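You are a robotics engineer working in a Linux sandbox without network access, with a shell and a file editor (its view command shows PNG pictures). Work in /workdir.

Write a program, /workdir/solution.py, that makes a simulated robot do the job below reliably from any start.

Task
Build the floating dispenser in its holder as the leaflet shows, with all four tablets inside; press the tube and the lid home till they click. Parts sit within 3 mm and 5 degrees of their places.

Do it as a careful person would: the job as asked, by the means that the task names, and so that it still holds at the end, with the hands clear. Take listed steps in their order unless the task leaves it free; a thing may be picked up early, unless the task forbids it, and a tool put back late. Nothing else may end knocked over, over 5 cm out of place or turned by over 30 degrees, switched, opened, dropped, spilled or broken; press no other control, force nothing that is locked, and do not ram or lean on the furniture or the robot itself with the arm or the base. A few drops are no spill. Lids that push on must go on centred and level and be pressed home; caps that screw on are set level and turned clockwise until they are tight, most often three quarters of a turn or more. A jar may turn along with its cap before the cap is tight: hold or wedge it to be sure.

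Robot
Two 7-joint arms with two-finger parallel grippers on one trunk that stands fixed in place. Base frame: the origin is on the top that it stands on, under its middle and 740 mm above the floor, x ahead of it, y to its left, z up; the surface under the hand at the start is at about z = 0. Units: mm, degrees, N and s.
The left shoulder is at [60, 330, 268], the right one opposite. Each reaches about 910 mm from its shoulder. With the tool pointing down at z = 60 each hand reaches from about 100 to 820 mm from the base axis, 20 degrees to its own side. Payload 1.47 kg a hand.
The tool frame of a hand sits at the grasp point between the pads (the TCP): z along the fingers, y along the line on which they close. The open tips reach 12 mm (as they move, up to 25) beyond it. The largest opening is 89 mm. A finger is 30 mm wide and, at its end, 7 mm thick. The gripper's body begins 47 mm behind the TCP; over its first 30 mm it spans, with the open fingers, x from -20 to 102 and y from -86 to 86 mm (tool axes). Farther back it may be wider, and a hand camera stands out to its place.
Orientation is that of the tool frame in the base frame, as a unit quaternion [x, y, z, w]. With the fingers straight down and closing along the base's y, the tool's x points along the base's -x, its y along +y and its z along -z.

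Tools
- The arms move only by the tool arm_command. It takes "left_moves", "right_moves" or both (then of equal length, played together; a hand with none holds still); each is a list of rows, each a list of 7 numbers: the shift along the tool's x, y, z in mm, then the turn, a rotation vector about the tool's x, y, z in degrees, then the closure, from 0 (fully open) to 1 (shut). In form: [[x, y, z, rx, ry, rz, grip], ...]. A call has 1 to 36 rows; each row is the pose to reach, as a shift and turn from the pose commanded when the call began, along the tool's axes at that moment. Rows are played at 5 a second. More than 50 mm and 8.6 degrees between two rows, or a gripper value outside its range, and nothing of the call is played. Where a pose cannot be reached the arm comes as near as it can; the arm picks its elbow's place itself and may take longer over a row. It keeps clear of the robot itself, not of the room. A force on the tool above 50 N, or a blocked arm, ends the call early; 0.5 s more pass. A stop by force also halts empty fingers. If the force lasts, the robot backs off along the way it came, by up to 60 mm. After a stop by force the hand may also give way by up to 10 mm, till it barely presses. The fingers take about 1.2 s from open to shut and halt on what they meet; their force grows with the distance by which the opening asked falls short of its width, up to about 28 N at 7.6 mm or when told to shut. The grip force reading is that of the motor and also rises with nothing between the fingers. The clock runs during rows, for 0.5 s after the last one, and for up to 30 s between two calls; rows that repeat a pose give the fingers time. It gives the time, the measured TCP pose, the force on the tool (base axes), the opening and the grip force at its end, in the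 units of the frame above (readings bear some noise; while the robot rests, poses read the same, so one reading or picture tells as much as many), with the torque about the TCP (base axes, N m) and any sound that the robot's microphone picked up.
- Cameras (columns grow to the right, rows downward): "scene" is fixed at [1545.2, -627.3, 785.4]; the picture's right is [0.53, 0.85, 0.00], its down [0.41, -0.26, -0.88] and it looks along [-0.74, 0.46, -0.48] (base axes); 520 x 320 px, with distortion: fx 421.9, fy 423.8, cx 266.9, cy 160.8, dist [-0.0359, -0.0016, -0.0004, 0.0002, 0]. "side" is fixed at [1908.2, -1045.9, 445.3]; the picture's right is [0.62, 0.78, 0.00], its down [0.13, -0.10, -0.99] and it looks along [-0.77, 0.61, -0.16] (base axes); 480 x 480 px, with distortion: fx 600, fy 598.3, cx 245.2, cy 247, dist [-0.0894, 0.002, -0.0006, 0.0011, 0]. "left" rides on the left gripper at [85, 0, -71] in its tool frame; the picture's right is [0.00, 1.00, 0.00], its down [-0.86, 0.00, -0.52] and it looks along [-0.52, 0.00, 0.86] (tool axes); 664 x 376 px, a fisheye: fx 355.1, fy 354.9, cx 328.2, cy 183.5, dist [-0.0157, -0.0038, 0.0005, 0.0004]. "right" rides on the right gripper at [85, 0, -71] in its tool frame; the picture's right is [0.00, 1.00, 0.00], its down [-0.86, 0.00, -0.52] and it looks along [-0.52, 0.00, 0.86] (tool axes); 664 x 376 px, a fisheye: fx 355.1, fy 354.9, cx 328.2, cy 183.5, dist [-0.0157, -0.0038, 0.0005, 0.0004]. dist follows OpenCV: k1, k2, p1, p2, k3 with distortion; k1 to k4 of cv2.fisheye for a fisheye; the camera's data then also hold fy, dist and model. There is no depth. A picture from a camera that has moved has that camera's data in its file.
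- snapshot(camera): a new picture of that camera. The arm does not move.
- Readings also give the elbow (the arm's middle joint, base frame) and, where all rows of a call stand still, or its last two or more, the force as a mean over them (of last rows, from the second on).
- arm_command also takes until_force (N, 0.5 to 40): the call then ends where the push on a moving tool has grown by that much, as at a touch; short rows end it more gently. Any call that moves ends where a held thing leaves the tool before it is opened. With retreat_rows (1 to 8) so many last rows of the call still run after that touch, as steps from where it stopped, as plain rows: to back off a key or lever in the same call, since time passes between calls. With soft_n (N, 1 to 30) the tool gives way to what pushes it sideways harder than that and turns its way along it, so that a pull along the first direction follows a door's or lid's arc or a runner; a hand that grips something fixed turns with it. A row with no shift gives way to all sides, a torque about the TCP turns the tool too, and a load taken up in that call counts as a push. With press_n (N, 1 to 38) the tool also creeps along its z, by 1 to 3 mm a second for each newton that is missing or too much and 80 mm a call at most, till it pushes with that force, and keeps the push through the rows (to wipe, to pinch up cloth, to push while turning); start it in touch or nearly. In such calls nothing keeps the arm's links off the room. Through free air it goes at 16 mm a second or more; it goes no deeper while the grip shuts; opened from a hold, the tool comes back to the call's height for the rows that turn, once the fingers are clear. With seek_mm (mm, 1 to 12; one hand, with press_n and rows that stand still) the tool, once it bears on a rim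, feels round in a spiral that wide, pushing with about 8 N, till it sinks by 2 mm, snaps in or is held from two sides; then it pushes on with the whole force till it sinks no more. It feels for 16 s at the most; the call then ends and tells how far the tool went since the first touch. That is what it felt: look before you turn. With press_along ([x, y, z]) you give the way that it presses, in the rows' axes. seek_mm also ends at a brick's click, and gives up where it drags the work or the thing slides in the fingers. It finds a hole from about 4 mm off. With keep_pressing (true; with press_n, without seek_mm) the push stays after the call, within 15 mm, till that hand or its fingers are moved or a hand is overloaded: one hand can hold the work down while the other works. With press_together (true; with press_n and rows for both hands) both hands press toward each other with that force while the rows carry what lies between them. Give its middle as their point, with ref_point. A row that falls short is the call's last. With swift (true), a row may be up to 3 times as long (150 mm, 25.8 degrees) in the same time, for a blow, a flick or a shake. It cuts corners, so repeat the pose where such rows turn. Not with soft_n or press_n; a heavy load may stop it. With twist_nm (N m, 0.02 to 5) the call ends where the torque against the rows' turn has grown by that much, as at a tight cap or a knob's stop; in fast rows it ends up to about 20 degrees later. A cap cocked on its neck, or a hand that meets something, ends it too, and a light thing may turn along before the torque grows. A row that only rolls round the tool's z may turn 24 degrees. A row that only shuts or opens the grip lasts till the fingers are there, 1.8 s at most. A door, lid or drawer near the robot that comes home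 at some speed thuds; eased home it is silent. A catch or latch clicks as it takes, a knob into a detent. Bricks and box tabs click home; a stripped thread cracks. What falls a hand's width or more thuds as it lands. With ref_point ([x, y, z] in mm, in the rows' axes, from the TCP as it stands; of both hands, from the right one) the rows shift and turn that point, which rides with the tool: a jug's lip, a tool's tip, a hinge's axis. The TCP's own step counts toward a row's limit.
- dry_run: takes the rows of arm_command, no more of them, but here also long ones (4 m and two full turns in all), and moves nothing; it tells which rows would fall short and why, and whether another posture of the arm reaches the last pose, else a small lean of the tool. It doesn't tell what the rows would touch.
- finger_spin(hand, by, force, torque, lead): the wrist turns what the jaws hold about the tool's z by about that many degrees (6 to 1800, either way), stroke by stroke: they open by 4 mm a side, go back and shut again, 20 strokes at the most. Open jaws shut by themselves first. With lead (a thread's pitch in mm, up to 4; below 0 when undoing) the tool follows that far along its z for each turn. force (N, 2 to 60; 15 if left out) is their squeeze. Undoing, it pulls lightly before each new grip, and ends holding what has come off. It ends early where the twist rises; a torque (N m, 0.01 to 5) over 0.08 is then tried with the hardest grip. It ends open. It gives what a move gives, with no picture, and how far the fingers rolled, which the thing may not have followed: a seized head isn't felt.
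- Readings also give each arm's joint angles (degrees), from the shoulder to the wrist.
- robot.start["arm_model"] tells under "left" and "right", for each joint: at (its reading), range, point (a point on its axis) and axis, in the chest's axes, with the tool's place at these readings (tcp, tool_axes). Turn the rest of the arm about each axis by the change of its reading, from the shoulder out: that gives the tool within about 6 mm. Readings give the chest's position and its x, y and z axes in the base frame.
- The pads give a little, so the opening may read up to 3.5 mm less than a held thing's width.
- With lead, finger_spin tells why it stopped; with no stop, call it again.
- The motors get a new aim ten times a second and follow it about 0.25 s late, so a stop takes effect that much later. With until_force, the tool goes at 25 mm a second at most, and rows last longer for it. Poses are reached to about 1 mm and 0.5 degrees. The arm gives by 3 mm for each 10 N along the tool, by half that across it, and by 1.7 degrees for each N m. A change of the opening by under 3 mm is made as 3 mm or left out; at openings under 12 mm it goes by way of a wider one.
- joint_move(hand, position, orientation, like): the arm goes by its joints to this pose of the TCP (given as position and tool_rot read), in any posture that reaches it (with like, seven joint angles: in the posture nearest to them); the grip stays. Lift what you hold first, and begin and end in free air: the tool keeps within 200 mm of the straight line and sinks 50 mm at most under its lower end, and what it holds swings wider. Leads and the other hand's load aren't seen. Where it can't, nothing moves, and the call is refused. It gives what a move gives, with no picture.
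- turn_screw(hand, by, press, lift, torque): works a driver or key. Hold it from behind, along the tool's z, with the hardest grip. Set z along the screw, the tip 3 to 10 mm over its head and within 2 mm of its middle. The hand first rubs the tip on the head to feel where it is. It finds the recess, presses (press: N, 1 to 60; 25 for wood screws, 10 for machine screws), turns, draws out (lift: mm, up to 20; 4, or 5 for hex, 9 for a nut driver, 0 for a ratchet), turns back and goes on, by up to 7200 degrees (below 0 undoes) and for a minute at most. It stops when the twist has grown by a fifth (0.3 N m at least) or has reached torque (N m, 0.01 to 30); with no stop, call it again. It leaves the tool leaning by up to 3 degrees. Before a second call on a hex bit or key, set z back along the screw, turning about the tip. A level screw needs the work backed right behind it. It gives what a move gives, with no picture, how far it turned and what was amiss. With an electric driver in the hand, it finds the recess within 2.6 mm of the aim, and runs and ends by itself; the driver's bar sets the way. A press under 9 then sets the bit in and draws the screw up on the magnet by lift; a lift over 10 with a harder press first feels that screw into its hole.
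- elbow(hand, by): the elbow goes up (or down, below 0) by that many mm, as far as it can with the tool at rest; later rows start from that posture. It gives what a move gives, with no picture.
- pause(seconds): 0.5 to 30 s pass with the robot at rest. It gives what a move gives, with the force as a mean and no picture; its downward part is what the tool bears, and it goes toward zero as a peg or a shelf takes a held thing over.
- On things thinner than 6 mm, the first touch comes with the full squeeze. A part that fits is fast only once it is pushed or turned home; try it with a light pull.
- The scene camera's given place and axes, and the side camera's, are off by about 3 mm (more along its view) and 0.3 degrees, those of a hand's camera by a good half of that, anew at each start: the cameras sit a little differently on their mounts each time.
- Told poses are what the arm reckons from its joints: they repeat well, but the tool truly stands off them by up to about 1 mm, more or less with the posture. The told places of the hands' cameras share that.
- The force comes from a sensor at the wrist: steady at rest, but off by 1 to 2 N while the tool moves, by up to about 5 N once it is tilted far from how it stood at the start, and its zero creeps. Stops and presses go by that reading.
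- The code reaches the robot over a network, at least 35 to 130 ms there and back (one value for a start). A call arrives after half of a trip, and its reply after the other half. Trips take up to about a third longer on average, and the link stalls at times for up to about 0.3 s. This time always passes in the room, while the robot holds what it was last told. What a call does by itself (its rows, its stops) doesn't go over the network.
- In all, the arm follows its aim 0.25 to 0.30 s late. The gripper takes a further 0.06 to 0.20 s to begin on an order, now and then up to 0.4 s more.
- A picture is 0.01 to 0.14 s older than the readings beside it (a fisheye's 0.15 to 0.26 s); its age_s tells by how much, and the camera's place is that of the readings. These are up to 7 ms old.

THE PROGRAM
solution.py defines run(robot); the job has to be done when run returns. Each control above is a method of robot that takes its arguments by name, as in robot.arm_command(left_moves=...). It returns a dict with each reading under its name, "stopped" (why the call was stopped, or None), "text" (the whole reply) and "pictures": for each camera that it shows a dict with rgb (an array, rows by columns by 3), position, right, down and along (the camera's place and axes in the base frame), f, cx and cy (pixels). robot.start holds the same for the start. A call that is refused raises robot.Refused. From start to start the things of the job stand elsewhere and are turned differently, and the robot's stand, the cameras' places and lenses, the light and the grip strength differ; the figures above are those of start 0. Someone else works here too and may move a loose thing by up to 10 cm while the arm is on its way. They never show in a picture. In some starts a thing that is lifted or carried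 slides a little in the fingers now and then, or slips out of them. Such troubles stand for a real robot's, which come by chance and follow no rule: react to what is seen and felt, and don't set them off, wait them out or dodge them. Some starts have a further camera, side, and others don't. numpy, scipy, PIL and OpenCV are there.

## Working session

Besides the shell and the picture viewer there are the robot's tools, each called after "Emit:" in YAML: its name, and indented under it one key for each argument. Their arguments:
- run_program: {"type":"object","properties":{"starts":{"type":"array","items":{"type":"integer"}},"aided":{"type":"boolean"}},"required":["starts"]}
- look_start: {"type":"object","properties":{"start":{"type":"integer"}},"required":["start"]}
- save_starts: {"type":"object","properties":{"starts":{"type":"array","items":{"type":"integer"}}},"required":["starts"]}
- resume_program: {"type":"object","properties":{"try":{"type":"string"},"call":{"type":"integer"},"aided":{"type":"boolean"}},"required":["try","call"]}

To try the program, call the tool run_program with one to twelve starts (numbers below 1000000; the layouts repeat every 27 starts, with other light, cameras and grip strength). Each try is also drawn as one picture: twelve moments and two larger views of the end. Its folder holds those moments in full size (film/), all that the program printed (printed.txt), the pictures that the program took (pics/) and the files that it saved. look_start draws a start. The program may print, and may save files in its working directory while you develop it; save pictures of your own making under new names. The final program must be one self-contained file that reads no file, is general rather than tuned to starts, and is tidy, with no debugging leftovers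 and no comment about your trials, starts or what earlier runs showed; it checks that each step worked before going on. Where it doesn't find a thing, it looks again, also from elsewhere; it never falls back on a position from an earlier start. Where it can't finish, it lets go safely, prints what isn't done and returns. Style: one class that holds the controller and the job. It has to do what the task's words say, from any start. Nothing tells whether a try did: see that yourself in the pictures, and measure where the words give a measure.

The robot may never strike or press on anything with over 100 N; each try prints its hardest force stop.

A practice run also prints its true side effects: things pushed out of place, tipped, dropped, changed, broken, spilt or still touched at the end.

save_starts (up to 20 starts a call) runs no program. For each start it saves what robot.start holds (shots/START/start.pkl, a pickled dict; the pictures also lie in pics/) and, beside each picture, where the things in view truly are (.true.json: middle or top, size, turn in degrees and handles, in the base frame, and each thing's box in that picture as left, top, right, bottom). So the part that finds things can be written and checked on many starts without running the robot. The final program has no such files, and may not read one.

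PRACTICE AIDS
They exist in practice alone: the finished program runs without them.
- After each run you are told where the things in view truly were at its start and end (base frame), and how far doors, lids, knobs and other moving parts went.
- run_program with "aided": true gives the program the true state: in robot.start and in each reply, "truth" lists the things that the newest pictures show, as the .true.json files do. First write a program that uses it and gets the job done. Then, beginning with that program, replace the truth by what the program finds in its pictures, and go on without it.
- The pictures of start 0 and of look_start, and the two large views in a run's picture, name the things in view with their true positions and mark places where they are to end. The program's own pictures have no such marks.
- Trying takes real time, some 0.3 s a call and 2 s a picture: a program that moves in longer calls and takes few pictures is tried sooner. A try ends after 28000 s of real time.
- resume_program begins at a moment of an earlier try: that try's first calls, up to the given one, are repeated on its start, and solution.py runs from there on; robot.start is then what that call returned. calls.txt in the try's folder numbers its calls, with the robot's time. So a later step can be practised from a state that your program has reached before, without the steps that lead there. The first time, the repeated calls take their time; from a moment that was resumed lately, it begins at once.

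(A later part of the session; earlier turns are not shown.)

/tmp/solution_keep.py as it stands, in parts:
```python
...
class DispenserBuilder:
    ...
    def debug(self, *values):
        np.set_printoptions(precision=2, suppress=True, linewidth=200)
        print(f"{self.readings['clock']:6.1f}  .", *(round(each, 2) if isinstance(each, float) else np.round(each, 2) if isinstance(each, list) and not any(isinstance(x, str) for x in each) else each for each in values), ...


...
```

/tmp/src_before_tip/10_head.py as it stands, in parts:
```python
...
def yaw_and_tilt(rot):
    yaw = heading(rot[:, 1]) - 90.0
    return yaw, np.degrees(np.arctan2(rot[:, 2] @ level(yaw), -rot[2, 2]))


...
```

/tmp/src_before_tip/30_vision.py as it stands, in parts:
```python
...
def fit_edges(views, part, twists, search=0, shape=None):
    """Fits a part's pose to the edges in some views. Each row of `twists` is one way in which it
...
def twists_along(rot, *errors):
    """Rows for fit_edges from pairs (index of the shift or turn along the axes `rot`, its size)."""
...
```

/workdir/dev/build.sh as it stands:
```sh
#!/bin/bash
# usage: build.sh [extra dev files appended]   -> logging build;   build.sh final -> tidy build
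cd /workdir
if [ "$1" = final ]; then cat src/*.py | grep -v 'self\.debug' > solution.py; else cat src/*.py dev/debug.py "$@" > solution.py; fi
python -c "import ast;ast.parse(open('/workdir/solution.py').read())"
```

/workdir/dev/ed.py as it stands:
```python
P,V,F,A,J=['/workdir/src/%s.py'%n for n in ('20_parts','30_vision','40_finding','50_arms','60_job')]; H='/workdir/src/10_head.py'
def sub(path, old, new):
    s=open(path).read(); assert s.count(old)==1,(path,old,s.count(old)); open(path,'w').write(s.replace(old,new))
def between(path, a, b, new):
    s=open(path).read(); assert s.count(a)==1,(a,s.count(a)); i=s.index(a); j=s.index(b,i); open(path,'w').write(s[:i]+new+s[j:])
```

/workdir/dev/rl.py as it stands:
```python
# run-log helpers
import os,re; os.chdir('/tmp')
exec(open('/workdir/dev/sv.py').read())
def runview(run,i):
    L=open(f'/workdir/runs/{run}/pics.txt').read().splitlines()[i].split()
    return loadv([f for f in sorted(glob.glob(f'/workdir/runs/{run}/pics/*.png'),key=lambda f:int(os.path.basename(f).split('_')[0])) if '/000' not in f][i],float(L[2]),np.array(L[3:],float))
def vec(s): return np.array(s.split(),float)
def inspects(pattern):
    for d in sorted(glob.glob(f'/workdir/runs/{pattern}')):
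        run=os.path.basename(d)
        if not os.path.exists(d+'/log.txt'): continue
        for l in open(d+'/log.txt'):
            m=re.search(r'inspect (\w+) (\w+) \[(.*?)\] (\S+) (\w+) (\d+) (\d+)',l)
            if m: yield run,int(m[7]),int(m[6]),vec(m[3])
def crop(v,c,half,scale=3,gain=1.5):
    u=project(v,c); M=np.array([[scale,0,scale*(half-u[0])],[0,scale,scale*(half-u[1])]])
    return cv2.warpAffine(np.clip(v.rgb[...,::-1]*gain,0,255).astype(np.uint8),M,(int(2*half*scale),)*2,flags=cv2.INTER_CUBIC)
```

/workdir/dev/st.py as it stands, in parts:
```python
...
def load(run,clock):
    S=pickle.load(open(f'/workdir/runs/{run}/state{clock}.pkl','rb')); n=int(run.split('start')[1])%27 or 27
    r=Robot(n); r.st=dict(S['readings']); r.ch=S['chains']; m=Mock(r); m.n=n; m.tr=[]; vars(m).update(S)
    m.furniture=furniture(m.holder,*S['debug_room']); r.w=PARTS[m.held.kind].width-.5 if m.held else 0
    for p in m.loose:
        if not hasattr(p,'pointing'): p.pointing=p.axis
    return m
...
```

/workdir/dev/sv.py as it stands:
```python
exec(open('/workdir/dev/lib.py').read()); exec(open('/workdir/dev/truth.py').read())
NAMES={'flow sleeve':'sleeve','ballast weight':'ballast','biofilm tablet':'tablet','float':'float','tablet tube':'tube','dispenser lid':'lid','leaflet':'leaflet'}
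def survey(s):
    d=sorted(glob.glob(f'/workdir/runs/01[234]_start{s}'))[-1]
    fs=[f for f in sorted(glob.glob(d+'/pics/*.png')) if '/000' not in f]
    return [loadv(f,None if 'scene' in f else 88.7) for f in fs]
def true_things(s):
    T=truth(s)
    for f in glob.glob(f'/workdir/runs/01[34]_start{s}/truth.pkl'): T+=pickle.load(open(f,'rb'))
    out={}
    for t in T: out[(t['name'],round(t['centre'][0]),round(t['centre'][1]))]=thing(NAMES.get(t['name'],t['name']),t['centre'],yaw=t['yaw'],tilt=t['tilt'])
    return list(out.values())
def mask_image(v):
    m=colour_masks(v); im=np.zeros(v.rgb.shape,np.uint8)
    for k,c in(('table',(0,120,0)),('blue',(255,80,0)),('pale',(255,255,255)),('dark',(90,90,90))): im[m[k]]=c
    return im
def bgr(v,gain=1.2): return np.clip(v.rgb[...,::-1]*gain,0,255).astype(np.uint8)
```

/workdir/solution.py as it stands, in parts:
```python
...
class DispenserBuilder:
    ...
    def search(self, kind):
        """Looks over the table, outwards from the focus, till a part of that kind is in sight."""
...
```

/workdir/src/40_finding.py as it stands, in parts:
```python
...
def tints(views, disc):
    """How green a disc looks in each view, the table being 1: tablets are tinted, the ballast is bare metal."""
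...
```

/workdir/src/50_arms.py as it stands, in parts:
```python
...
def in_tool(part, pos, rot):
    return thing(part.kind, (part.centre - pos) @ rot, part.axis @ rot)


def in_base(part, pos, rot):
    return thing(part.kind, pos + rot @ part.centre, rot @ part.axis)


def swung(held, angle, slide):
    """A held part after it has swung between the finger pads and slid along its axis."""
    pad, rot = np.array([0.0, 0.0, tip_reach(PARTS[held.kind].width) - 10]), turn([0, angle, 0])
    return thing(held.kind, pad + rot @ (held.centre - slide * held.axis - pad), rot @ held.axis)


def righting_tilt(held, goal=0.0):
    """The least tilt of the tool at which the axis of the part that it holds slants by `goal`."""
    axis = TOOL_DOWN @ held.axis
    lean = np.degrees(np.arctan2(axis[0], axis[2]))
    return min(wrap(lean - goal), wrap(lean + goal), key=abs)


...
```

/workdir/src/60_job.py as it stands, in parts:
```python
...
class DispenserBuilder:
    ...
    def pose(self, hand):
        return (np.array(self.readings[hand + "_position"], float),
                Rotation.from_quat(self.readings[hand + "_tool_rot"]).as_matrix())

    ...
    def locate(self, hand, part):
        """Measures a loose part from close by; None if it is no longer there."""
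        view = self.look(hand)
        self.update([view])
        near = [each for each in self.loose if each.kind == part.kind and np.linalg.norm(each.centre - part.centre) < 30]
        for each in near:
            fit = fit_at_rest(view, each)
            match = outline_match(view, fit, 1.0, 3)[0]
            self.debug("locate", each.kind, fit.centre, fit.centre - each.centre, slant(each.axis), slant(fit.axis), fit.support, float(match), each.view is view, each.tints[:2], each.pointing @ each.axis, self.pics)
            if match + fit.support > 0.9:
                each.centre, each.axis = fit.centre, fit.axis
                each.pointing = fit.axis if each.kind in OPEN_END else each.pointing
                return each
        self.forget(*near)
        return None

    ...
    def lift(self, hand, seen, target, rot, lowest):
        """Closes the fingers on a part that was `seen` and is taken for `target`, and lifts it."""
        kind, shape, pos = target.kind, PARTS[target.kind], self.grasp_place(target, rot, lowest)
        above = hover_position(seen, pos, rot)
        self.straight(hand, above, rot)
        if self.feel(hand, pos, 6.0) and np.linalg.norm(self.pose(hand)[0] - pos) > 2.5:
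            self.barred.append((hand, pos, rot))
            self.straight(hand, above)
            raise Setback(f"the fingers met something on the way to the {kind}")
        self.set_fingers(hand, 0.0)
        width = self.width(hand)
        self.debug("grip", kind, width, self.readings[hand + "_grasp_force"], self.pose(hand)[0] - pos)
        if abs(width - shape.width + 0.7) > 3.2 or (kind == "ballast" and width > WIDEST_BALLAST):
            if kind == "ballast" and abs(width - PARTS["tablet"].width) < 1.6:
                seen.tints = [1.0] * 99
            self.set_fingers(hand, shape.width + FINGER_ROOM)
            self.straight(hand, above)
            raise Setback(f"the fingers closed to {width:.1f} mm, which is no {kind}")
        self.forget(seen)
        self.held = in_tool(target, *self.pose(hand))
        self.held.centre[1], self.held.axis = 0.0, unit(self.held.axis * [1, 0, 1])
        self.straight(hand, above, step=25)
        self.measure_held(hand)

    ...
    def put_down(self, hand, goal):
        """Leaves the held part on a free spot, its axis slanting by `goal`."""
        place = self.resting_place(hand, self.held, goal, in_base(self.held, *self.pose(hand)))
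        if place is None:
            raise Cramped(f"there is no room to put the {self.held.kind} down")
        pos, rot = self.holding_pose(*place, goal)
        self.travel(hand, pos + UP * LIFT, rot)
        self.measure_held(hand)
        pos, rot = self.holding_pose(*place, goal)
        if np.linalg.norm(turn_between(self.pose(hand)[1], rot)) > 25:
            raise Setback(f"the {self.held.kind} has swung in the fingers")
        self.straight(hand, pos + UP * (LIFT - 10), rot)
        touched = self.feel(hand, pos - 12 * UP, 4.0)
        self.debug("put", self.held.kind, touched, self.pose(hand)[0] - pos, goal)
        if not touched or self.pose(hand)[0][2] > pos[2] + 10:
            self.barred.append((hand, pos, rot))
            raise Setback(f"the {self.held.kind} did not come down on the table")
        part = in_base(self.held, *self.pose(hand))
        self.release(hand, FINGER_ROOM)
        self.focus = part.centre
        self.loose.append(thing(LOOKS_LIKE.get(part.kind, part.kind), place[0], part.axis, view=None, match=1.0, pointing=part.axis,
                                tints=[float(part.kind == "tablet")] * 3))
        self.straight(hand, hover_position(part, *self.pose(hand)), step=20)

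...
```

```bash
cd /workdir; python - <<'EOF'
exec(open('/workdir/dev/ed.py').read())
sub(J,"float(match), each.view is view, each.tints[:2]","float(match), each.tints[:2]")
sub(J,'''self.debug("grip", kind, width, self.readings[hand + "_grasp_force"], self.pose(hand)[0] - pos)''','''self.debug("grip", kind, width, self.readings[hand + "_grasp_force"], self.pose(hand)[0] - pos, "tilt", float(yaw_and_tilt(rot)[1]))''')
sub(J,"place[0], part.axis, view=None, match=1.0,","place[0], part.axis, match=1.0,")
EOF
grep -n "\.view\b" src/*.py | cut -c1-140; grep -h "fingers closed" runs/0[2345]*_start1[0-9][0-9]/log.txt | cut -c1-100 | head; for n in 1 5; do grep -B3 -A1 "grip \(tablet\|ballast\) 0\.\|slip" runs/059_start$n/log.txt | cut -c1-150 | head -24; done; bash dev/build.sh dev/edge.py
```

```text
src/40_finding.py:254:            part.view = view
src/40_finding.py:398:                covers(part.view, other, part.centre, 2) or np.linalg.norm(part.centre - other.centre) < 25
src/60_job.py:323:                covers(part.view, old, part.centre, 2) for old in kept if old.kind in ("tube", "float"))
 101.4 s  setback: the fingers closed to 0.0 mm, which is no ballast
 277.8 s  setback: the fingers closed to 0.0 mm, which is no tablet
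 202.2 s  setback: the fingers closed to 0.0 mm, which is no tablet
 178.3 s  setback: the fingers closed to 0.0 mm, which is no tablet
  93.0 s  setback: the fingers closed to 0.0 mm, which is no ballast
 337.0 s  setback: the fingers closed to 0.0 mm, which is no tablet
 236.1 s  setback: the fingers closed to 0.0 mm, which is no tablet
 336.0 s  setback: the fingers closed to 0.0 mm, which is no lid
 238.1 s  setback: the fingers closed to 0.0 mm, which is no tablet
 455.7 s  setback: the fingers closed to 0.0 mm, which is no lid
  62.2  . locate tablet [161.4  -50.87   6.5 ] [-1.12 -0.39 -1.5 ] 0.0 0.0 0.85 0.96 True [0.1 0.1] 0.0 10
  66.9  . locate tablet [161.33 -51.08   6.5 ] [-4.06  1.4  -1.5 ] 0.0 0.0 0.88 0.96 True [0.12 0.1 ] 0.0 11
  74.1  . grip ballast 33.4 27.1 [-0.51 -0.26  0.  ]
  76.0  . slip stopped in row 5 (right hand): the held thing left the tool; the commanded pose is now the measured one [182.  -59.2 105.6] 0.8
  80.2  . locate tablet [396.25 154.4    8.  ] [0.02 0.18 0.  ] 0.0 0.0 0.63 0.96 True [0.5  0.48] 0.0 12
  86.5  . locate tablet [396.02 153.91   8.  ] [-0.79  0.23  0.  ] 0.0 0.0 0.91 0.96 True [0.51 0.5 ] 0.0 13
  94.0  . grip tablet 35.7 27.2 [-0.04  0.32  1.04]
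  95.3  . slip stopped in row 4 (right hand): the held thing left the tool; the commanded pose is now the measured one [416.7 145.8 103.7] 0.0
  98.8  . locate tablet [400.7  57.3   8. ] [0.03 0.18 0.  ] 0.0 0.0 0.65 0.96 True [0.51 0.5 ] 0.0 14
 103.3  . locate tablet [401.07  57.94   8.  ] [-0.65 -0.62 -0.  ] 0.0 0.0 0.92 0.96 True [0.5  0.51] 0.0 15
 110.7  . grip tablet 0.0 18.8 [-0.    0.33 -0.66]
 115.0  . GO
  61.8  . calibrated right [549.95 -30.37   0.21] [ 1.36 -1.57  0.25 -0.11 -0.08 -0.03] 3
  64.4  . locate tablet [445.69 149.66   6.5 ] [-1.14 -0.08 -1.5 ] 0.0 0.0 0.86 0.96 True [0.05 0.02] 0.0 10
  70.5  . locate tablet [445.56 149.26   6.5 ] [ 0.74  0.09 -1.5 ] 0.0 0.0 0.79 0.95 True [0.03 0.05] 0.0 11
  78.5  . grip ballast 0.0 21.4 [0.59 0.24 0.01]
  86.7  . locate tablet [365.57  99.09   8.  ] [-0.17  0.04  0.  ] 0.0 0.0 0.67 0.96 True [0.47 0.46] 0.0 12
```

Emit:
run_program:
  starts: [2,3,5,6,7]
  aided: true

```text
start 2: the program ran to its end; ended at 761 s after 459 calls; force stops 0; side effects: none; picture: runs/060_start2/film.png
truly, at the start (base frame, mm): flow sleeve middle [281.0, 92.0, 29.0], turned 24.0 degrees; ballast weight middle [387.0, 57.0, 7.0], turned -48.0 degrees; biofilm tablet middle [195.0, 202.0, 8.0], turned 41.0 degrees; biofilm tablet middle [226.0, -207.0, 8.0], turned -84.0 degrees; biofilm tablet middle [187.0, -103.0, 8.0], turned -178.0 degrees; biofilm tablet middle [454.0, 52.0, 8.0], turned -21.0 degrees; float middle [456.0, 321.0, 19.0], turned -153.0 degrees; tablet tube middle [367.0, -111.0, 27.0], turned 53.0 degrees; dispenser lid middle [124.0, -17.0, 9.0], turned -87.0 degrees; leaflet middle [622.0, -65.0, 133.0], turned -94.0 degrees
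truly, at the end (base frame, mm): flow sleeve middle [280.0, -49.0, 41.0], turned 17.0 degrees; ballast weight middle [279.0, -49.0, 23.0], turned 22.0 degrees; biofilm tablet middle [282.0, -49.0, 90.0], turned 51.0 degrees; biofilm tablet middle [280.0, -50.0, 58.0], turned -81.0 degrees; biofilm tablet middle [280.0, -49.0, 74.0], turned -79.0 degrees; biofilm tablet middle [281.0, -50.0, 42.0], turned -20.0 degrees; float middle [281.0, -50.0, 123.0], turned 142.0 degrees; tablet tube middle [280.0, -49.0, 93.0], turned 76.0 degrees; dispenser lid middle [280.0, -49.0, 151.0], turned -102.0 degrees
 418.6 s  setback: the tube is not where or as it was seen
Done: the dispenser is built.

start 3: the program ran to its end; ended at 713 s after 438 calls; force stops 0; side effects: none; picture: runs/060_start3/film.png
truly, at the start (base frame, mm): flow sleeve middle [472.0, 223.0, 29.0], turned 35.0 degrees; ballast weight middle [285.0, 162.0, 7.0], turned 87.0 degrees; biofilm tablet middle [364.0, -236.0, 8.0], turned 130.0 degrees; biofilm tablet middle [415.0, -86.0, 8.0], turned 86.0 degrees; biofilm tablet middle [220.0, 83.0, 8.0], turned 19.0 degrees; biofilm tablet middle [482.0, 57.0, 8.0], turned 33.0 degrees; float middle [324.0, 354.0, 19.0], turned -8.0 degrees; tablet tube middle [123.0, 121.0, 27.0], turned -93.0 degrees; dispenser lid middle [125.0, -90.0, 9.0], turned -142.0 degrees; leaflet middle [645.0, -134.0, 133.0], turned -90.0 degrees
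truly, at the end (base frame, mm): flow sleeve middle [330.0, 51.0, 41.0], turned 29.0 degrees; ballast weight middle [331.0, 52.0, 23.0], turned -67.0 degrees; biofilm tablet middle [330.0, 51.0, 90.0], turned -173.0 degrees; biofilm tablet middle [331.0, 50.0, 74.0], turned -69.0 degrees; biofilm tablet middle [331.0, 50.0, 58.0], turned -1.0 degrees; biofilm tablet middle [330.0, 50.0, 42.0], turned 43.0 degrees; float middle [330.0, 51.0, 123.0], turned -53.0 degrees; tablet tube middle [330.0, 51.0, 93.0], turned -46.0 degrees; dispenser lid middle [330.0, 51.0, 151.0], turned -108.0 degrees
flip failed ballast the ballast slipped out of the fingers
 210.6 s  setback: the tube can't be taken where it is
 381.1 s  setback: the tablet is not where or as it was seen
Done: the dispenser is built.

start 5: the program ran to its end; ended at 714 s after 445 calls; force stops 0; side effects: none; picture: runs/060_start5/film.png
truly, at the start (base frame, mm): flow sleeve middle [600.0, -149.0, 29.0], turned 51.0 degrees; ballast weight middle [446.0, 150.0, 7.0], turned -81.0 degrees; biofilm tablet middle [366.0, 99.0, 8.0], turned -66.0 degrees; biofilm tablet middle [277.0, -45.0, 8.0], turned -143.0 degrees; biofilm tablet middle [425.0, -24.0, 8.0], turned -21.0 degrees; biofilm tablet middle [452.0, 65.0, 8.0], turned -99.0 degrees; float middle [664.0, 155.0, 19.0], turned 148.0 degrees; tablet tube middle [780.0, -164.0, 27.0], turned 11.0 degrees; dispenser lid middle [447.0, -164.0, 9.0], turned -77.0 degrees; leaflet middle [415.0, -384.0, 133.0], turned -174.0 degrees
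truly, at the end (base frame, mm): flow sleeve middle [550.0, -30.0, 41.0], turned 66.0 degrees; ballast weight middle [549.0, -30.0, 23.0], turned -146.0 degrees; biofilm tablet middle [550.0, -30.0, 74.0], turned -157.0 degrees; biofilm tablet middle [549.0, -31.0, 58.0], turned -170.0 degrees; biofilm tablet middle [549.0, -30.0, 42.0], turned -40.0 degrees; biofilm tablet middle [550.0, -30.0, 90.0], turned 62.0 degrees; float middle [550.0, -31.0, 123.0], turned 123.0 degrees; tablet tube middle [550.0, -30.0, 93.0], turned 174.0 degrees; dispenser lid middle [550.0, -30.0, 151.0], turned -58.0 degrees; leaflet middle [415.0, -384.0, 133.0], turned -174.0 degrees
Done: the dispenser is built.

start 6: the program ran to its end; ended at 760 s after 485 calls; force stops 0; side effects: none; picture: runs/060_start6/film.png
truly, at the start (base frame, mm): flow sleeve middle [227.0, 17.0, 29.0], turned -103.0 degrees; ballast weight middle [240.0, -61.0, 7.0], turned -126.0 degrees; biofilm tablet middle [416.0, 26.0, 8.0], turned 72.0 degrees; biofilm tablet middle [111.0, -422.0, 8.0], turned 119.0 degrees; biofilm tablet middle [451.0, -89.0, 8.0], turned -77.0 degrees; biofilm tablet middle [389.0, -304.0, 8.0], turned 124.0 degrees; float middle [370.0, 225.0, 19.0], turned -4.0 degrees; tablet tube middle [192.0, 171.0, 27.0], turned -142.0 degrees; dispenser lid middle [190.0, -171.0, 9.0], turned -125.0 degrees; leaflet middle [662.0, -338.0, 133.0], turned -78.0 degrees
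truly, at the end (base frame, mm): flow sleeve middle [330.0, -149.0, 41.0], turned -151.0 degrees; ballast weight middle [331.0, -150.0, 23.0], turned -152.0 degrees; biofilm tablet middle [330.0, -150.0, 42.0], turned 68.0 degrees; biofilm tablet middle [331.0, -150.0, 58.0], turned -134.0 degrees; biofilm tablet middle [329.0, -150.0, 74.0], turned 117.0 degrees; biofilm tablet middle [330.0, -149.0, 90.0], turned -89.0 degrees; float middle [330.0, -150.0, 123.0], turned -34.0 degrees; tablet tube middle [330.0, -149.0, 93.0], turned -139.0 degrees; dispenser lid middle [330.0, -149.0, 151.0], turned -120.0 degrees
flip failed ballast no flip
 143.0 s  setback: the sleeve is not where or as it was seen
 263.6 s  setback: the tube is not where or as it was seen
 433.7 s  setback: the tablet is not where or as it was seen
 451.8 s  setback: the tablet is not where or as it was seen
 541.2 s  setback: the tablet is not where or as it was seen
Done: the dispenser is built.

start 7: the program ran to its end; ended at 731 s after 461 calls; force stops 0; side effects: none; picture: runs/060_start7/film.png
truly, at the start (base frame, mm): flow sleeve middle [478.0, 115.0, 29.0], turned 83.0 degrees; ballast weight middle [286.0, -80.0, 7.0], turned -10.0 degrees; biofilm tablet middle [738.0, -78.0, 8.0], turned 157.0 degrees; biofilm tablet middle [364.0, -22.0, 8.0], turned 163.0 degrees; biofilm tablet middle [400.0, -200.0, 8.0], turned 113.0 degrees; biofilm tablet middle [673.0, 33.0, 8.0], turned 80.0 degrees; float middle [268.0, 158.0, 19.0], turned 56.0 degrees; tablet tube middle [595.0, -194.0, 27.0], turned 150.0 degrees; dispenser lid middle [623.0, 113.0, 9.0], turned 33.0 degrees; leaflet middle [592.0, 342.0, 133.0], turned 1.0 degrees
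truly, at the end (base frame, mm): flow sleeve middle [500.0, -21.0, 41.0], turned 68.0 degrees; ballast weight middle [501.0, -19.0, 23.0], turned 129.0 degrees; biofilm tablet middle [500.0, -22.0, 90.0], turned -168.0 degrees; biofilm tablet middle [502.0, -20.0, 42.0], turned 125.0 degrees; biofilm tablet middle [501.0, -20.0, 58.0], turned -31.0 degrees; biofilm tablet middle [501.0, -22.0, 74.0], turned 73.0 degrees; float middle [501.0, -20.0, 123.0], turned 50.0 degrees; tablet tube middle [500.0, -21.0, 93.0], turned -169.0 degrees; dispenser lid middle [500.0, -21.0, 151.0], turned 13.0 degrees; leaflet middle [592.0, 342.0, 133.0], turned 1.0 degrees
flip failed ballast the ballast slipped out of the fingers
 625.5 s  setback: the float slipped out of the fingers
 640.5 s  setback: the float slipped out of the fingers
Done: the dispenser is built.
```

```bash
cd /workdir; for n in 2 3 5 6 7; do echo == $n; grep -E -A1 "tipped" runs/060_start$n/log.txt | sed 's/np.float64//g' | cut -c1-150 | grep -v '^--'; grep -E "stood|on edge|ARMGAP" runs/060_start$n/log.txt | cut -c1-190; done; awk '$1>420 && $1<545' runs/060_start6/log.txt | cut -c1-150
```

```text
== 2
 312.6  . tipped right ((-10.562391873558767), (0.0)) [-0.22  0.83 -0.06] [403.26 174.21   8.  ] False
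 315.5  . locate tablet [403.77 164.84   6.5 ] [ 1.64 -0.66 -1.5 ] 0.0 0.0 0.73 0.95 [0.18] 0.0 45
 372.6  . tipped right ((7.814238934071497), (0.0)) [0.18 0.29 0.64] [455.75  23.31   8.  ] False
 376.5  . locate tablet [455.22  23.79   8.  ] [0.18 0.17 0.  ] 0.0 0.0 0.57 0.96 [0.42] 0.0 53
 585.2  . tipped right ((-210.31464096922832), (0.0)) [ 0.08 -0.63 -0.26] [ 409.67 -228.71    8.  ] False
 587.9  . locate tablet [ 407.08 -229.26    8.  ] [ 0.   -0.02  0.  ] 0.0 0.0 0.57 0.96 [0.43] 0.0 82
  91.9  . stood ballast [400. 150.  17.] -99.73
 131.8  . stood tablet [ 400. -250.   18.] 59.77
 163.6  . stood tablet [450.  50.  18.] -79.81
 282.8  . on edge [400.15 153.76  17.    79.9    0.66] [452.21  49.07  18.   -82.19   0.88] [ 398.91 -251.3    18.     58.83    0.79]
== 3
 513.2  . tipped left ((-170.73762849132987), (0.0)) [-0.09  0.06  0.14] [ 429.55 -150.78    8.  ] False
 516.7  . locate tablet [ 430.16 -149.69    8.  ] [-0.13  0.13  0.  ] 0.0 0.0 0.55 0.96 [0.46] 0.0 73
 557.6  . tipped left ((-149.7857087345918), (0.0)) [0.55 0.63 0.24] [ 385.77 -272.91    8.  ] False
 572.6  . locate tablet [ 402.33 -272.      8.  ] [0.5  0.24 0.  ] 0.0 0.0 0.6 0.96 [0.48] 0.0 80
 110.8  . stood tablet [ 375. -250.   18.] 119.98
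 143.6  . stood tablet [ 425. -125.   18.] -80.1
 487.9  . on edge [ 424.28 -125.38   18.    -82.35    0.81] [ 372.5  -250.     18.    -58.52    0.89]
== 5
 372.1  . tipped right ((-89.42319666719337), (0.0)) [-0.49 -0.14  0.04] [322.99 102.43   8.  ] False
 374.9  . locate tablet [325.36 101.92   8.  ] [-0.11 -1.09  0.  ] 0.0 0.0 0.61 0.96 [0.44] 0.0 56
 386.6  . tipped right ((-129.5449716901114), (0.0)) [-0.14  0.21  0.04] [372.66 223.98   8.  ] False
 389.4  . locate tablet [380.5  218.76   6.5 ] [-0.81 -1.37 -1.5 ] 0.0 0.0 0.85 0.95 [0.08] 0.0 58
 424.7  . tipped right ((-172.85186980670164), (0.0)) [ 0.16 -0.34  0.04] [447.07 175.67   8.  ] False
 427.6  . locate tablet [446.37 174.61   8.  ] [-0.68 -0.26  0.  ] 0.0 0.0 0.68 0.96 [0.47] 0.0 63
  94.7  . stood ballast [400. 200.  17.] -40.12
 125.6  . stood tablet [350. 100.  18.] -179.46
 164.6  . stood tablet [450. 150.  18.] -80.05
 348.8  . on edge [351.35 102.4   17.    -0.26   0.91] [390.39 205.42  17.   -38.5    0.7 ] [-27.24 314.07  17.    57.01   0.66] [450.3  149.87  18.   -82.85   0.82] [500.54   1.14  17.     
== 6
 478.1  . tipped right ((-100.28317105822087), (0.0)) [ 0.    0.52 -0.46] [494.52 -77.26   8.  ] False
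 480.8  . locate tablet [494.95 -77.89   8.  ] [ 0.2  -0.27  0.  ] 0.0 0.0 0.58 0.96 [0.48] 0.0 71
 665.8  . tipped right ((-208.38956120857569), (0.0)) [-0.53  0.25  0.14] [ 411.31 -347.87    8.  ] False
 668.6  . locate tablet [ 410.81 -346.06    8.  ] [-0.11  0.38  0.  ] 0.0 0.0 0.56 0.96 [0.47] 0.0 103
 101.8  . stood tablet [500. -50.  18.] -99.97
 137.0  . stood tablet [ 425. -325.   18.] -119.85
 643.2  . on edge [ 421.41 -322.09   17.     64.03    0.67] [611.94 474.47  17.   -60.72   0.65]
== 7
 309.7  . tipped left ((86.75791711006136), (0.0)) [ 0.1  -0.45  0.14] [ 268.84 -111.14    8.  ] False
 312.5  . locate tablet [ 276.02 -112.84    6.5 ] [ 0.13  1.8  -1.5 ] 0.0 0.0 0.68 0.94 [0.17] 0.0 43
 352.6  . tipped left ((60.538343329838824), (0.0)) [ 0.1   0.16 -0.16] [274.28 -21.49   8.  ] False
 355.4  . locate tablet [281.51  -9.69   8.  ] [0.07 0.61 0.  ] 0.0 0.0 0.66 0.96 [0.45] 0.0 49
 363.1  . tipped left ((78.19313876127077), (0.0)) [-0.24 -0.27 -0.06] [ 374.9  -201.32    8.  ] False
 366.0  . locate tablet [ 378.75 -201.94    8.  ] [0.1  0.23 0.  ] 0.0 0.0 0.61 0.96 [0.43] 0.0 50
 112.7  . stood tablet [ 375. -175.   18.] -99.77
 152.3  . stood tablet [300. -25.  18.] -40.21
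 287.6  . on edge [ 293.   -123.28   17.     -5.91    0.83] [296.92 -34.27  18.   -29.46   0.85] [ 380.22 -175.87   18.     78.19    0.94] [452.23 -38.    17.     6.42   0.64]
 433.7 s  setback: the tablet is not where or as it was seen
 451.8  . locate tablet [499.05 -51.46  18.  ] [ 1.37 -3.86 10.  ] 0.0 90.0 0.79 0.85 [0.51 0.54] 0.0 69
 451.8  . heading 80.62
 451.8 s  setback: the tablet is not where or as it was seen
 467.3  . locate tablet [499.16 -51.68  18.  ] [ 0.12 -0.22  0.  ] 90.0 90.0 0.6 0.92 [0.51 0.54] 0.0 70
 467.3  . heading 79.72
 478.1  . tipped right (np.float64(-100.28317105822087), np.float64(0.0)) [ 0.    0.52 -0.46] [494.52 -77.26   8.  ] False
 480.8  . locate tablet [494.95 -77.89   8.  ] [ 0.2  -0.27  0.  ] 0.0 0.0 0.58 0.96 [0.48] 0.0 71
 482.8  . locate tablet [495.02 -78.42   8.  ] [ 0.21 -0.29  0.  ] 0.0 0.0 0.71 0.96 [0.46 0.48] 0.0 72
 489.7  . grip tablet 35.7 28.1 [-0.02 -0.28  0.14] tilt 0.0
 491.1  . held tablet [ 0.56  0.09 23.24] [ 0.22  0.09 -0.16] 0.72 0.67 35.7 73
 494.5  . held tablet [ 0.73  0.09 23.24] [0.17 0.   0.  ] 1.05 0.67 35.7 74
 498.4  . down tablet [ 0.43 -0.1   0.64] [-0.4 -0.1  1.5] True
 505.2  . inspect right tube [ 330.22 -149.12   93.03] 0.99 tablet 6 75 True 0.3 [0.52] True
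 505.2 s  the tablet is in
 541.2 s  setback: the tablet is not where or as it was seen
```

```bash
cd /workdir; grep -n "tube" runs/056_start172/log.txt | cut -c1-170 | head -30
```

```text
29: 204.4  . locate tube [272.58  23.21  27.3 ] [ 0.96 -0.02  0.  ] 85.0 85.0 0.76 0.95 True [] 0.27 25
30: 209.8  . locate tube [272.27  23.03  27.3 ] [6.36 2.81 0.  ] 85.0 85.0 0.69 0.95 True [] 0.42 26
31: 216.8  . grip tube 44.5 26.6 [ 0.27 -0.29 -0.55]
32: 218.2  . held tube [24.06  0.25 33.27] [-0.81  0.25  0.88] 44.8 0.77 44.5 27
33: 225.1  . held tube [24.33  0.5  32.47] [ 0.28  0.25 -0.8 ] 44.23 0.63 44.5 28
34: 228.6  . put tube True [ 0.16 -0.53 30.56] 0.0
35: 228.6 s  setback: the tube did not come down on the table
36: 232.2  . held tube [22.69  0.51 28.81] [-1.64  0.02 -3.66] 48.96 0.31 44.5 29
37: 237.3  . put tube True [-0.39 -0.24 33.97] 0.0
38: 237.3 s  setback: the tube did not come down on the table
39: 251.5  . held tube [43.85  0.55 54.67] [21.16  0.04 25.86] 44.63 0.75 44.2 30
40: 257.9  . put tube True [ 0.5   0.19 -0.21] 0.0
42: 274.8  . locate tube [ 349.92 -601.07   62.5 ] [-0.66 -0.83  0.  ] 0.0 0.0 0.67 0.96 True [0. 0.] 1.0 32
43: 281.8  . grip tube 44.5 27.1 [-0.72 -0.23  0.01]
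44: 283.4  . held tube [ 0.6   0.19 37.51] [-0.08  0.19  0.61] 0.03 0.64 44.5 33
45: 288.6  . held tube [ 0.45  0.16 37.39] [-0.15 -0.03 -0.12] -0.04 0.75 44.5 34
46: 293.7  . down tube [ 0.86 -0.18  0.41] [-0.2 -0.7  1. ] True
52: 306.5  . inspect right tube [ 280.04 -150.03   92.71] 0.65 tube 3 35 True
53: 306.5 s  the tube is in
60: 334.9  . inspect right tube [ 280.67 -149.89   92.54] 0.91 tablet 4 39 True 0.8 [0.47] True
68: 358.9  . inspect right tube [ 280.57 -149.83   92.43] 0.74 tablet 5 43 True -3.7 [0.47] True
76: 386.4  . inspect right tube [ 280.42 -149.85   92.55] 0.79 tablet 6 47 True -1.2 [0.47] True
89: 442.5  . inspect right tube [ 280.56 -149.75   92.44] 0.72 tablet 7 55 True -1.45 [0.44] True
96: 475.3  . inspect right tube [ 280.44 -149.45   93.  ] 0.56 float 8 59 True
```

```bash
cd /workdir; cat > /tmp/q.py <<'EOF'
exec(open('/workdir/dev/rl.py').read())
S=pickle.load(open('/workdir/runs/056_start172/state229.pkl','rb')); held=S['held']; v=runview('056_start172',29)
pos,rot=v.tool_pos,v.tool_rot
for slides in((0,18),(0,18,36)):
    def fitted(g,d): return fit_edges([v],in_base(g,pos,rot),twists_along(rot,(0,3.*d),(2,3.*d),(4,5.*d),(1,.7),(3,.5)),3)
    w=max((fitted(swung(held,a,s),2) for a in range(-150,151,15) for s in slides),key=lambda e:(e.support-.3)*e.edges)
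    print(slides,in_tool(w,pos,rot).centre,righting_tilt(in_tool(w,pos,rot)),w.support,w.edges)
EOF
python /tmp/q.py
```

```text
(0, 18) [44.89  0.74 53.02] 45.08619798612716 0.6243654822335025 197
(0, 18, 36) [45.09  0.8  53.65] 45.91197639143493 0.6507936507936508 189
```

```bash
cd /workdir; python - <<'EOF'
exec(open('/workdir/dev/ed.py').read())
between(J,'''            guesses = [swung(self.held''','''        self.debug("held"''','''            fits = [fitted(swung(self.held, angle, slide), 2) for angle in range(-150, 151, 15) for slide in (0, 18, 36)]
            best = max((fit for fit in fits if fit.support > 0.5 and fit.edges > 100),
                       key=lambda fit: (fit.support - 0.3) * fit.edges, default=best)
''')
EOF
cat > dev/lint.py <<'EOF'
import ast,re,sys,builtins
src=open('/workdir/solution.py').read(); tree=ast.parse(src); L=src.splitlines()
print('lines',len(L),'long',[(i+1,len(l)) for i,l in enumerate(L) if len(l)>120])
loads={n.id for n in ast.walk(tree) if isinstance(n,ast.Name) and isinstance(n.ctx,ast.Load)}
attrs_load={n.attr for n in ast.walk(tree) if isinstance(n,ast.Attribute) and isinstance(n.ctx,ast.Load)}
top=set()
for n in tree.body:
    if isinstance(n,(ast.FunctionDef,ast.ClassDef)): top.add(n.name)
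    elif isinstance(n,ast.Assign): top|={t.id for x in n.targets for t in ast.walk(x) if isinstance(t,ast.Name)}
    elif isinstance(n,(ast.Import,ast.ImportFrom)): top|={(a.asname or a.name) for a in n.names}
print('unused top',top-loads-{'run'})
for c in [n for n in tree.body if isinstance(n,ast.ClassDef)]:
    print('unused methods',[f.name for f in c.body if isinstance(f,ast.FunctionDef) and f.name not in attrs_load and not f.name.startswith('__')])
print('attrs stored only',{n.attr for n in ast.walk(tree) if isinstance(n,ast.Attribute) and isinstance(n.ctx,ast.Store)}-attrs_load)
for f in [n for n in ast.walk(tree) if isinstance(n,ast.FunctionDef)]:
    st={n.id for n in ast.walk(f) if isinstance(n,ast.Name) and isinstance(n.ctx,ast.Store)}|{a.arg for g in ast.walk(f) if isinstance(g,(ast.FunctionDef,ast.Lambda)) for a in g.args.args+[x for x in (g.args.vararg,g.args.kwarg) if x]}|{g.name for g in ast.walk(f) if isinstance(g,(ast.FunctionDef,ast.ExceptHandler)) and g is not f and g.name}
    ld={n.id for n in ast.walk(f) if isinstance(n,ast.Name) and isinstance(n.ctx,ast.Load)}
    if st-ld-{'_','self','rot'}: print('unused local',f.name,st-ld-{'_','self'})
    if f.col_offset==0 or f.args.args and f.args.args[0].arg=='self':
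        u=ld-st-top-set(dir(builtins))
        if u: print('undefined',f.name,u)
print('words',[(i+1,l.strip()[:60]) for i,l in enumerate(L) if re.search(r'debug|start \d|trial|TODO|earlier run|open\(|pickle',l)])
EOF
bash dev/build.sh final; python dev/lint.py; awk 'length>120 {print NR": "$0}' solution.py
```

```text
lines 2091 long [(683, 122), (792, 123), (793, 124), (869, 121), (1252, 125), (1293, 124), (1300, 124), (1312, 121), (1441, 121), (1534, 121), (1558, 121), (1669, 127), (1708, 130), (1779, 121), (1946, 125)]
unused top set()
unused methods []
unused methods []
unused methods []
unused methods []
attrs stored only set()
unused local ground_maps {'count'}
words []
683:         axes = [UP, -UP] if is_lying(part) else [resting(part.kind, part.centre, each).axis for each in range(0, 180, 15)]
792:     centre, twists = [*sleeve.centre[:2], shape.seat + shape.radius], twists_along(np.eye(3), (0, 1.5), (1, 1.5), (5, 6.0))
793:     return max((fit_edges([view], thing("ballast", centre, level(angle)), twists, 3, edges) for angle in range(0, 180, 20)),
869:         guesses = [thing(kind, centre + shift * length, way * length) for way in (-1, 1) for shift in range(-30, 31, 15)]
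1252:         low = clearances([placed_balls(body if floor is None else balls, *pose) for pose in poses], [floor_at(floor or 0.0)])
1293:         gaps = self.hand_gaps(hand, [forward(self.chains[hand], each)[:2] for each in between], self.width(hand), self.held)
1300:         if posture is None or abs(posture - angles).max() < 8 or any(abs(each - angles).max() < 4 for each in self.refused):
1312:             if not is_clear(self.hand_gaps(hand, sum(legs, [self.pose(hand)]), opening, self.held, floor=LOOSE_TOP), 20):
1441:             if twins or not is_piece and (part.match > 0.8 or known < wanted.count(part.kind) + (part.kind == "tablet")):
1534:         near = [each for each in self.loose if each.kind == part.kind and np.linalg.norm(each.centre - part.centre) < 30]
1558:             fits = [fitted(swung(self.held, angle, slide), 2) for angle in range(-150, 151, 15) for slide in (0, 18, 36)]
1669:                     options.append((self.effort(hand, ends[0], rot) + max(0.0, 25 - gap) / 4, hand, pos, rot, ends, left, yaw))
1708:             gap = self.hand_gaps(hand, [(above, rot), (pos, rot)], shape.width + 16, None, ["plate", "socket", *self.built]).min()
1779:         self.loose.append(thing(LOOKS_LIKE.get(part.kind, part.kind), place[0], part.axis, match=1.0, pointing=part.axis,
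1946:                    if disc.support > 0.4 and self.hand_gaps(hand, [(pos, rot)], TIPPING_OPENING, None, self.built).min() > 3]
```

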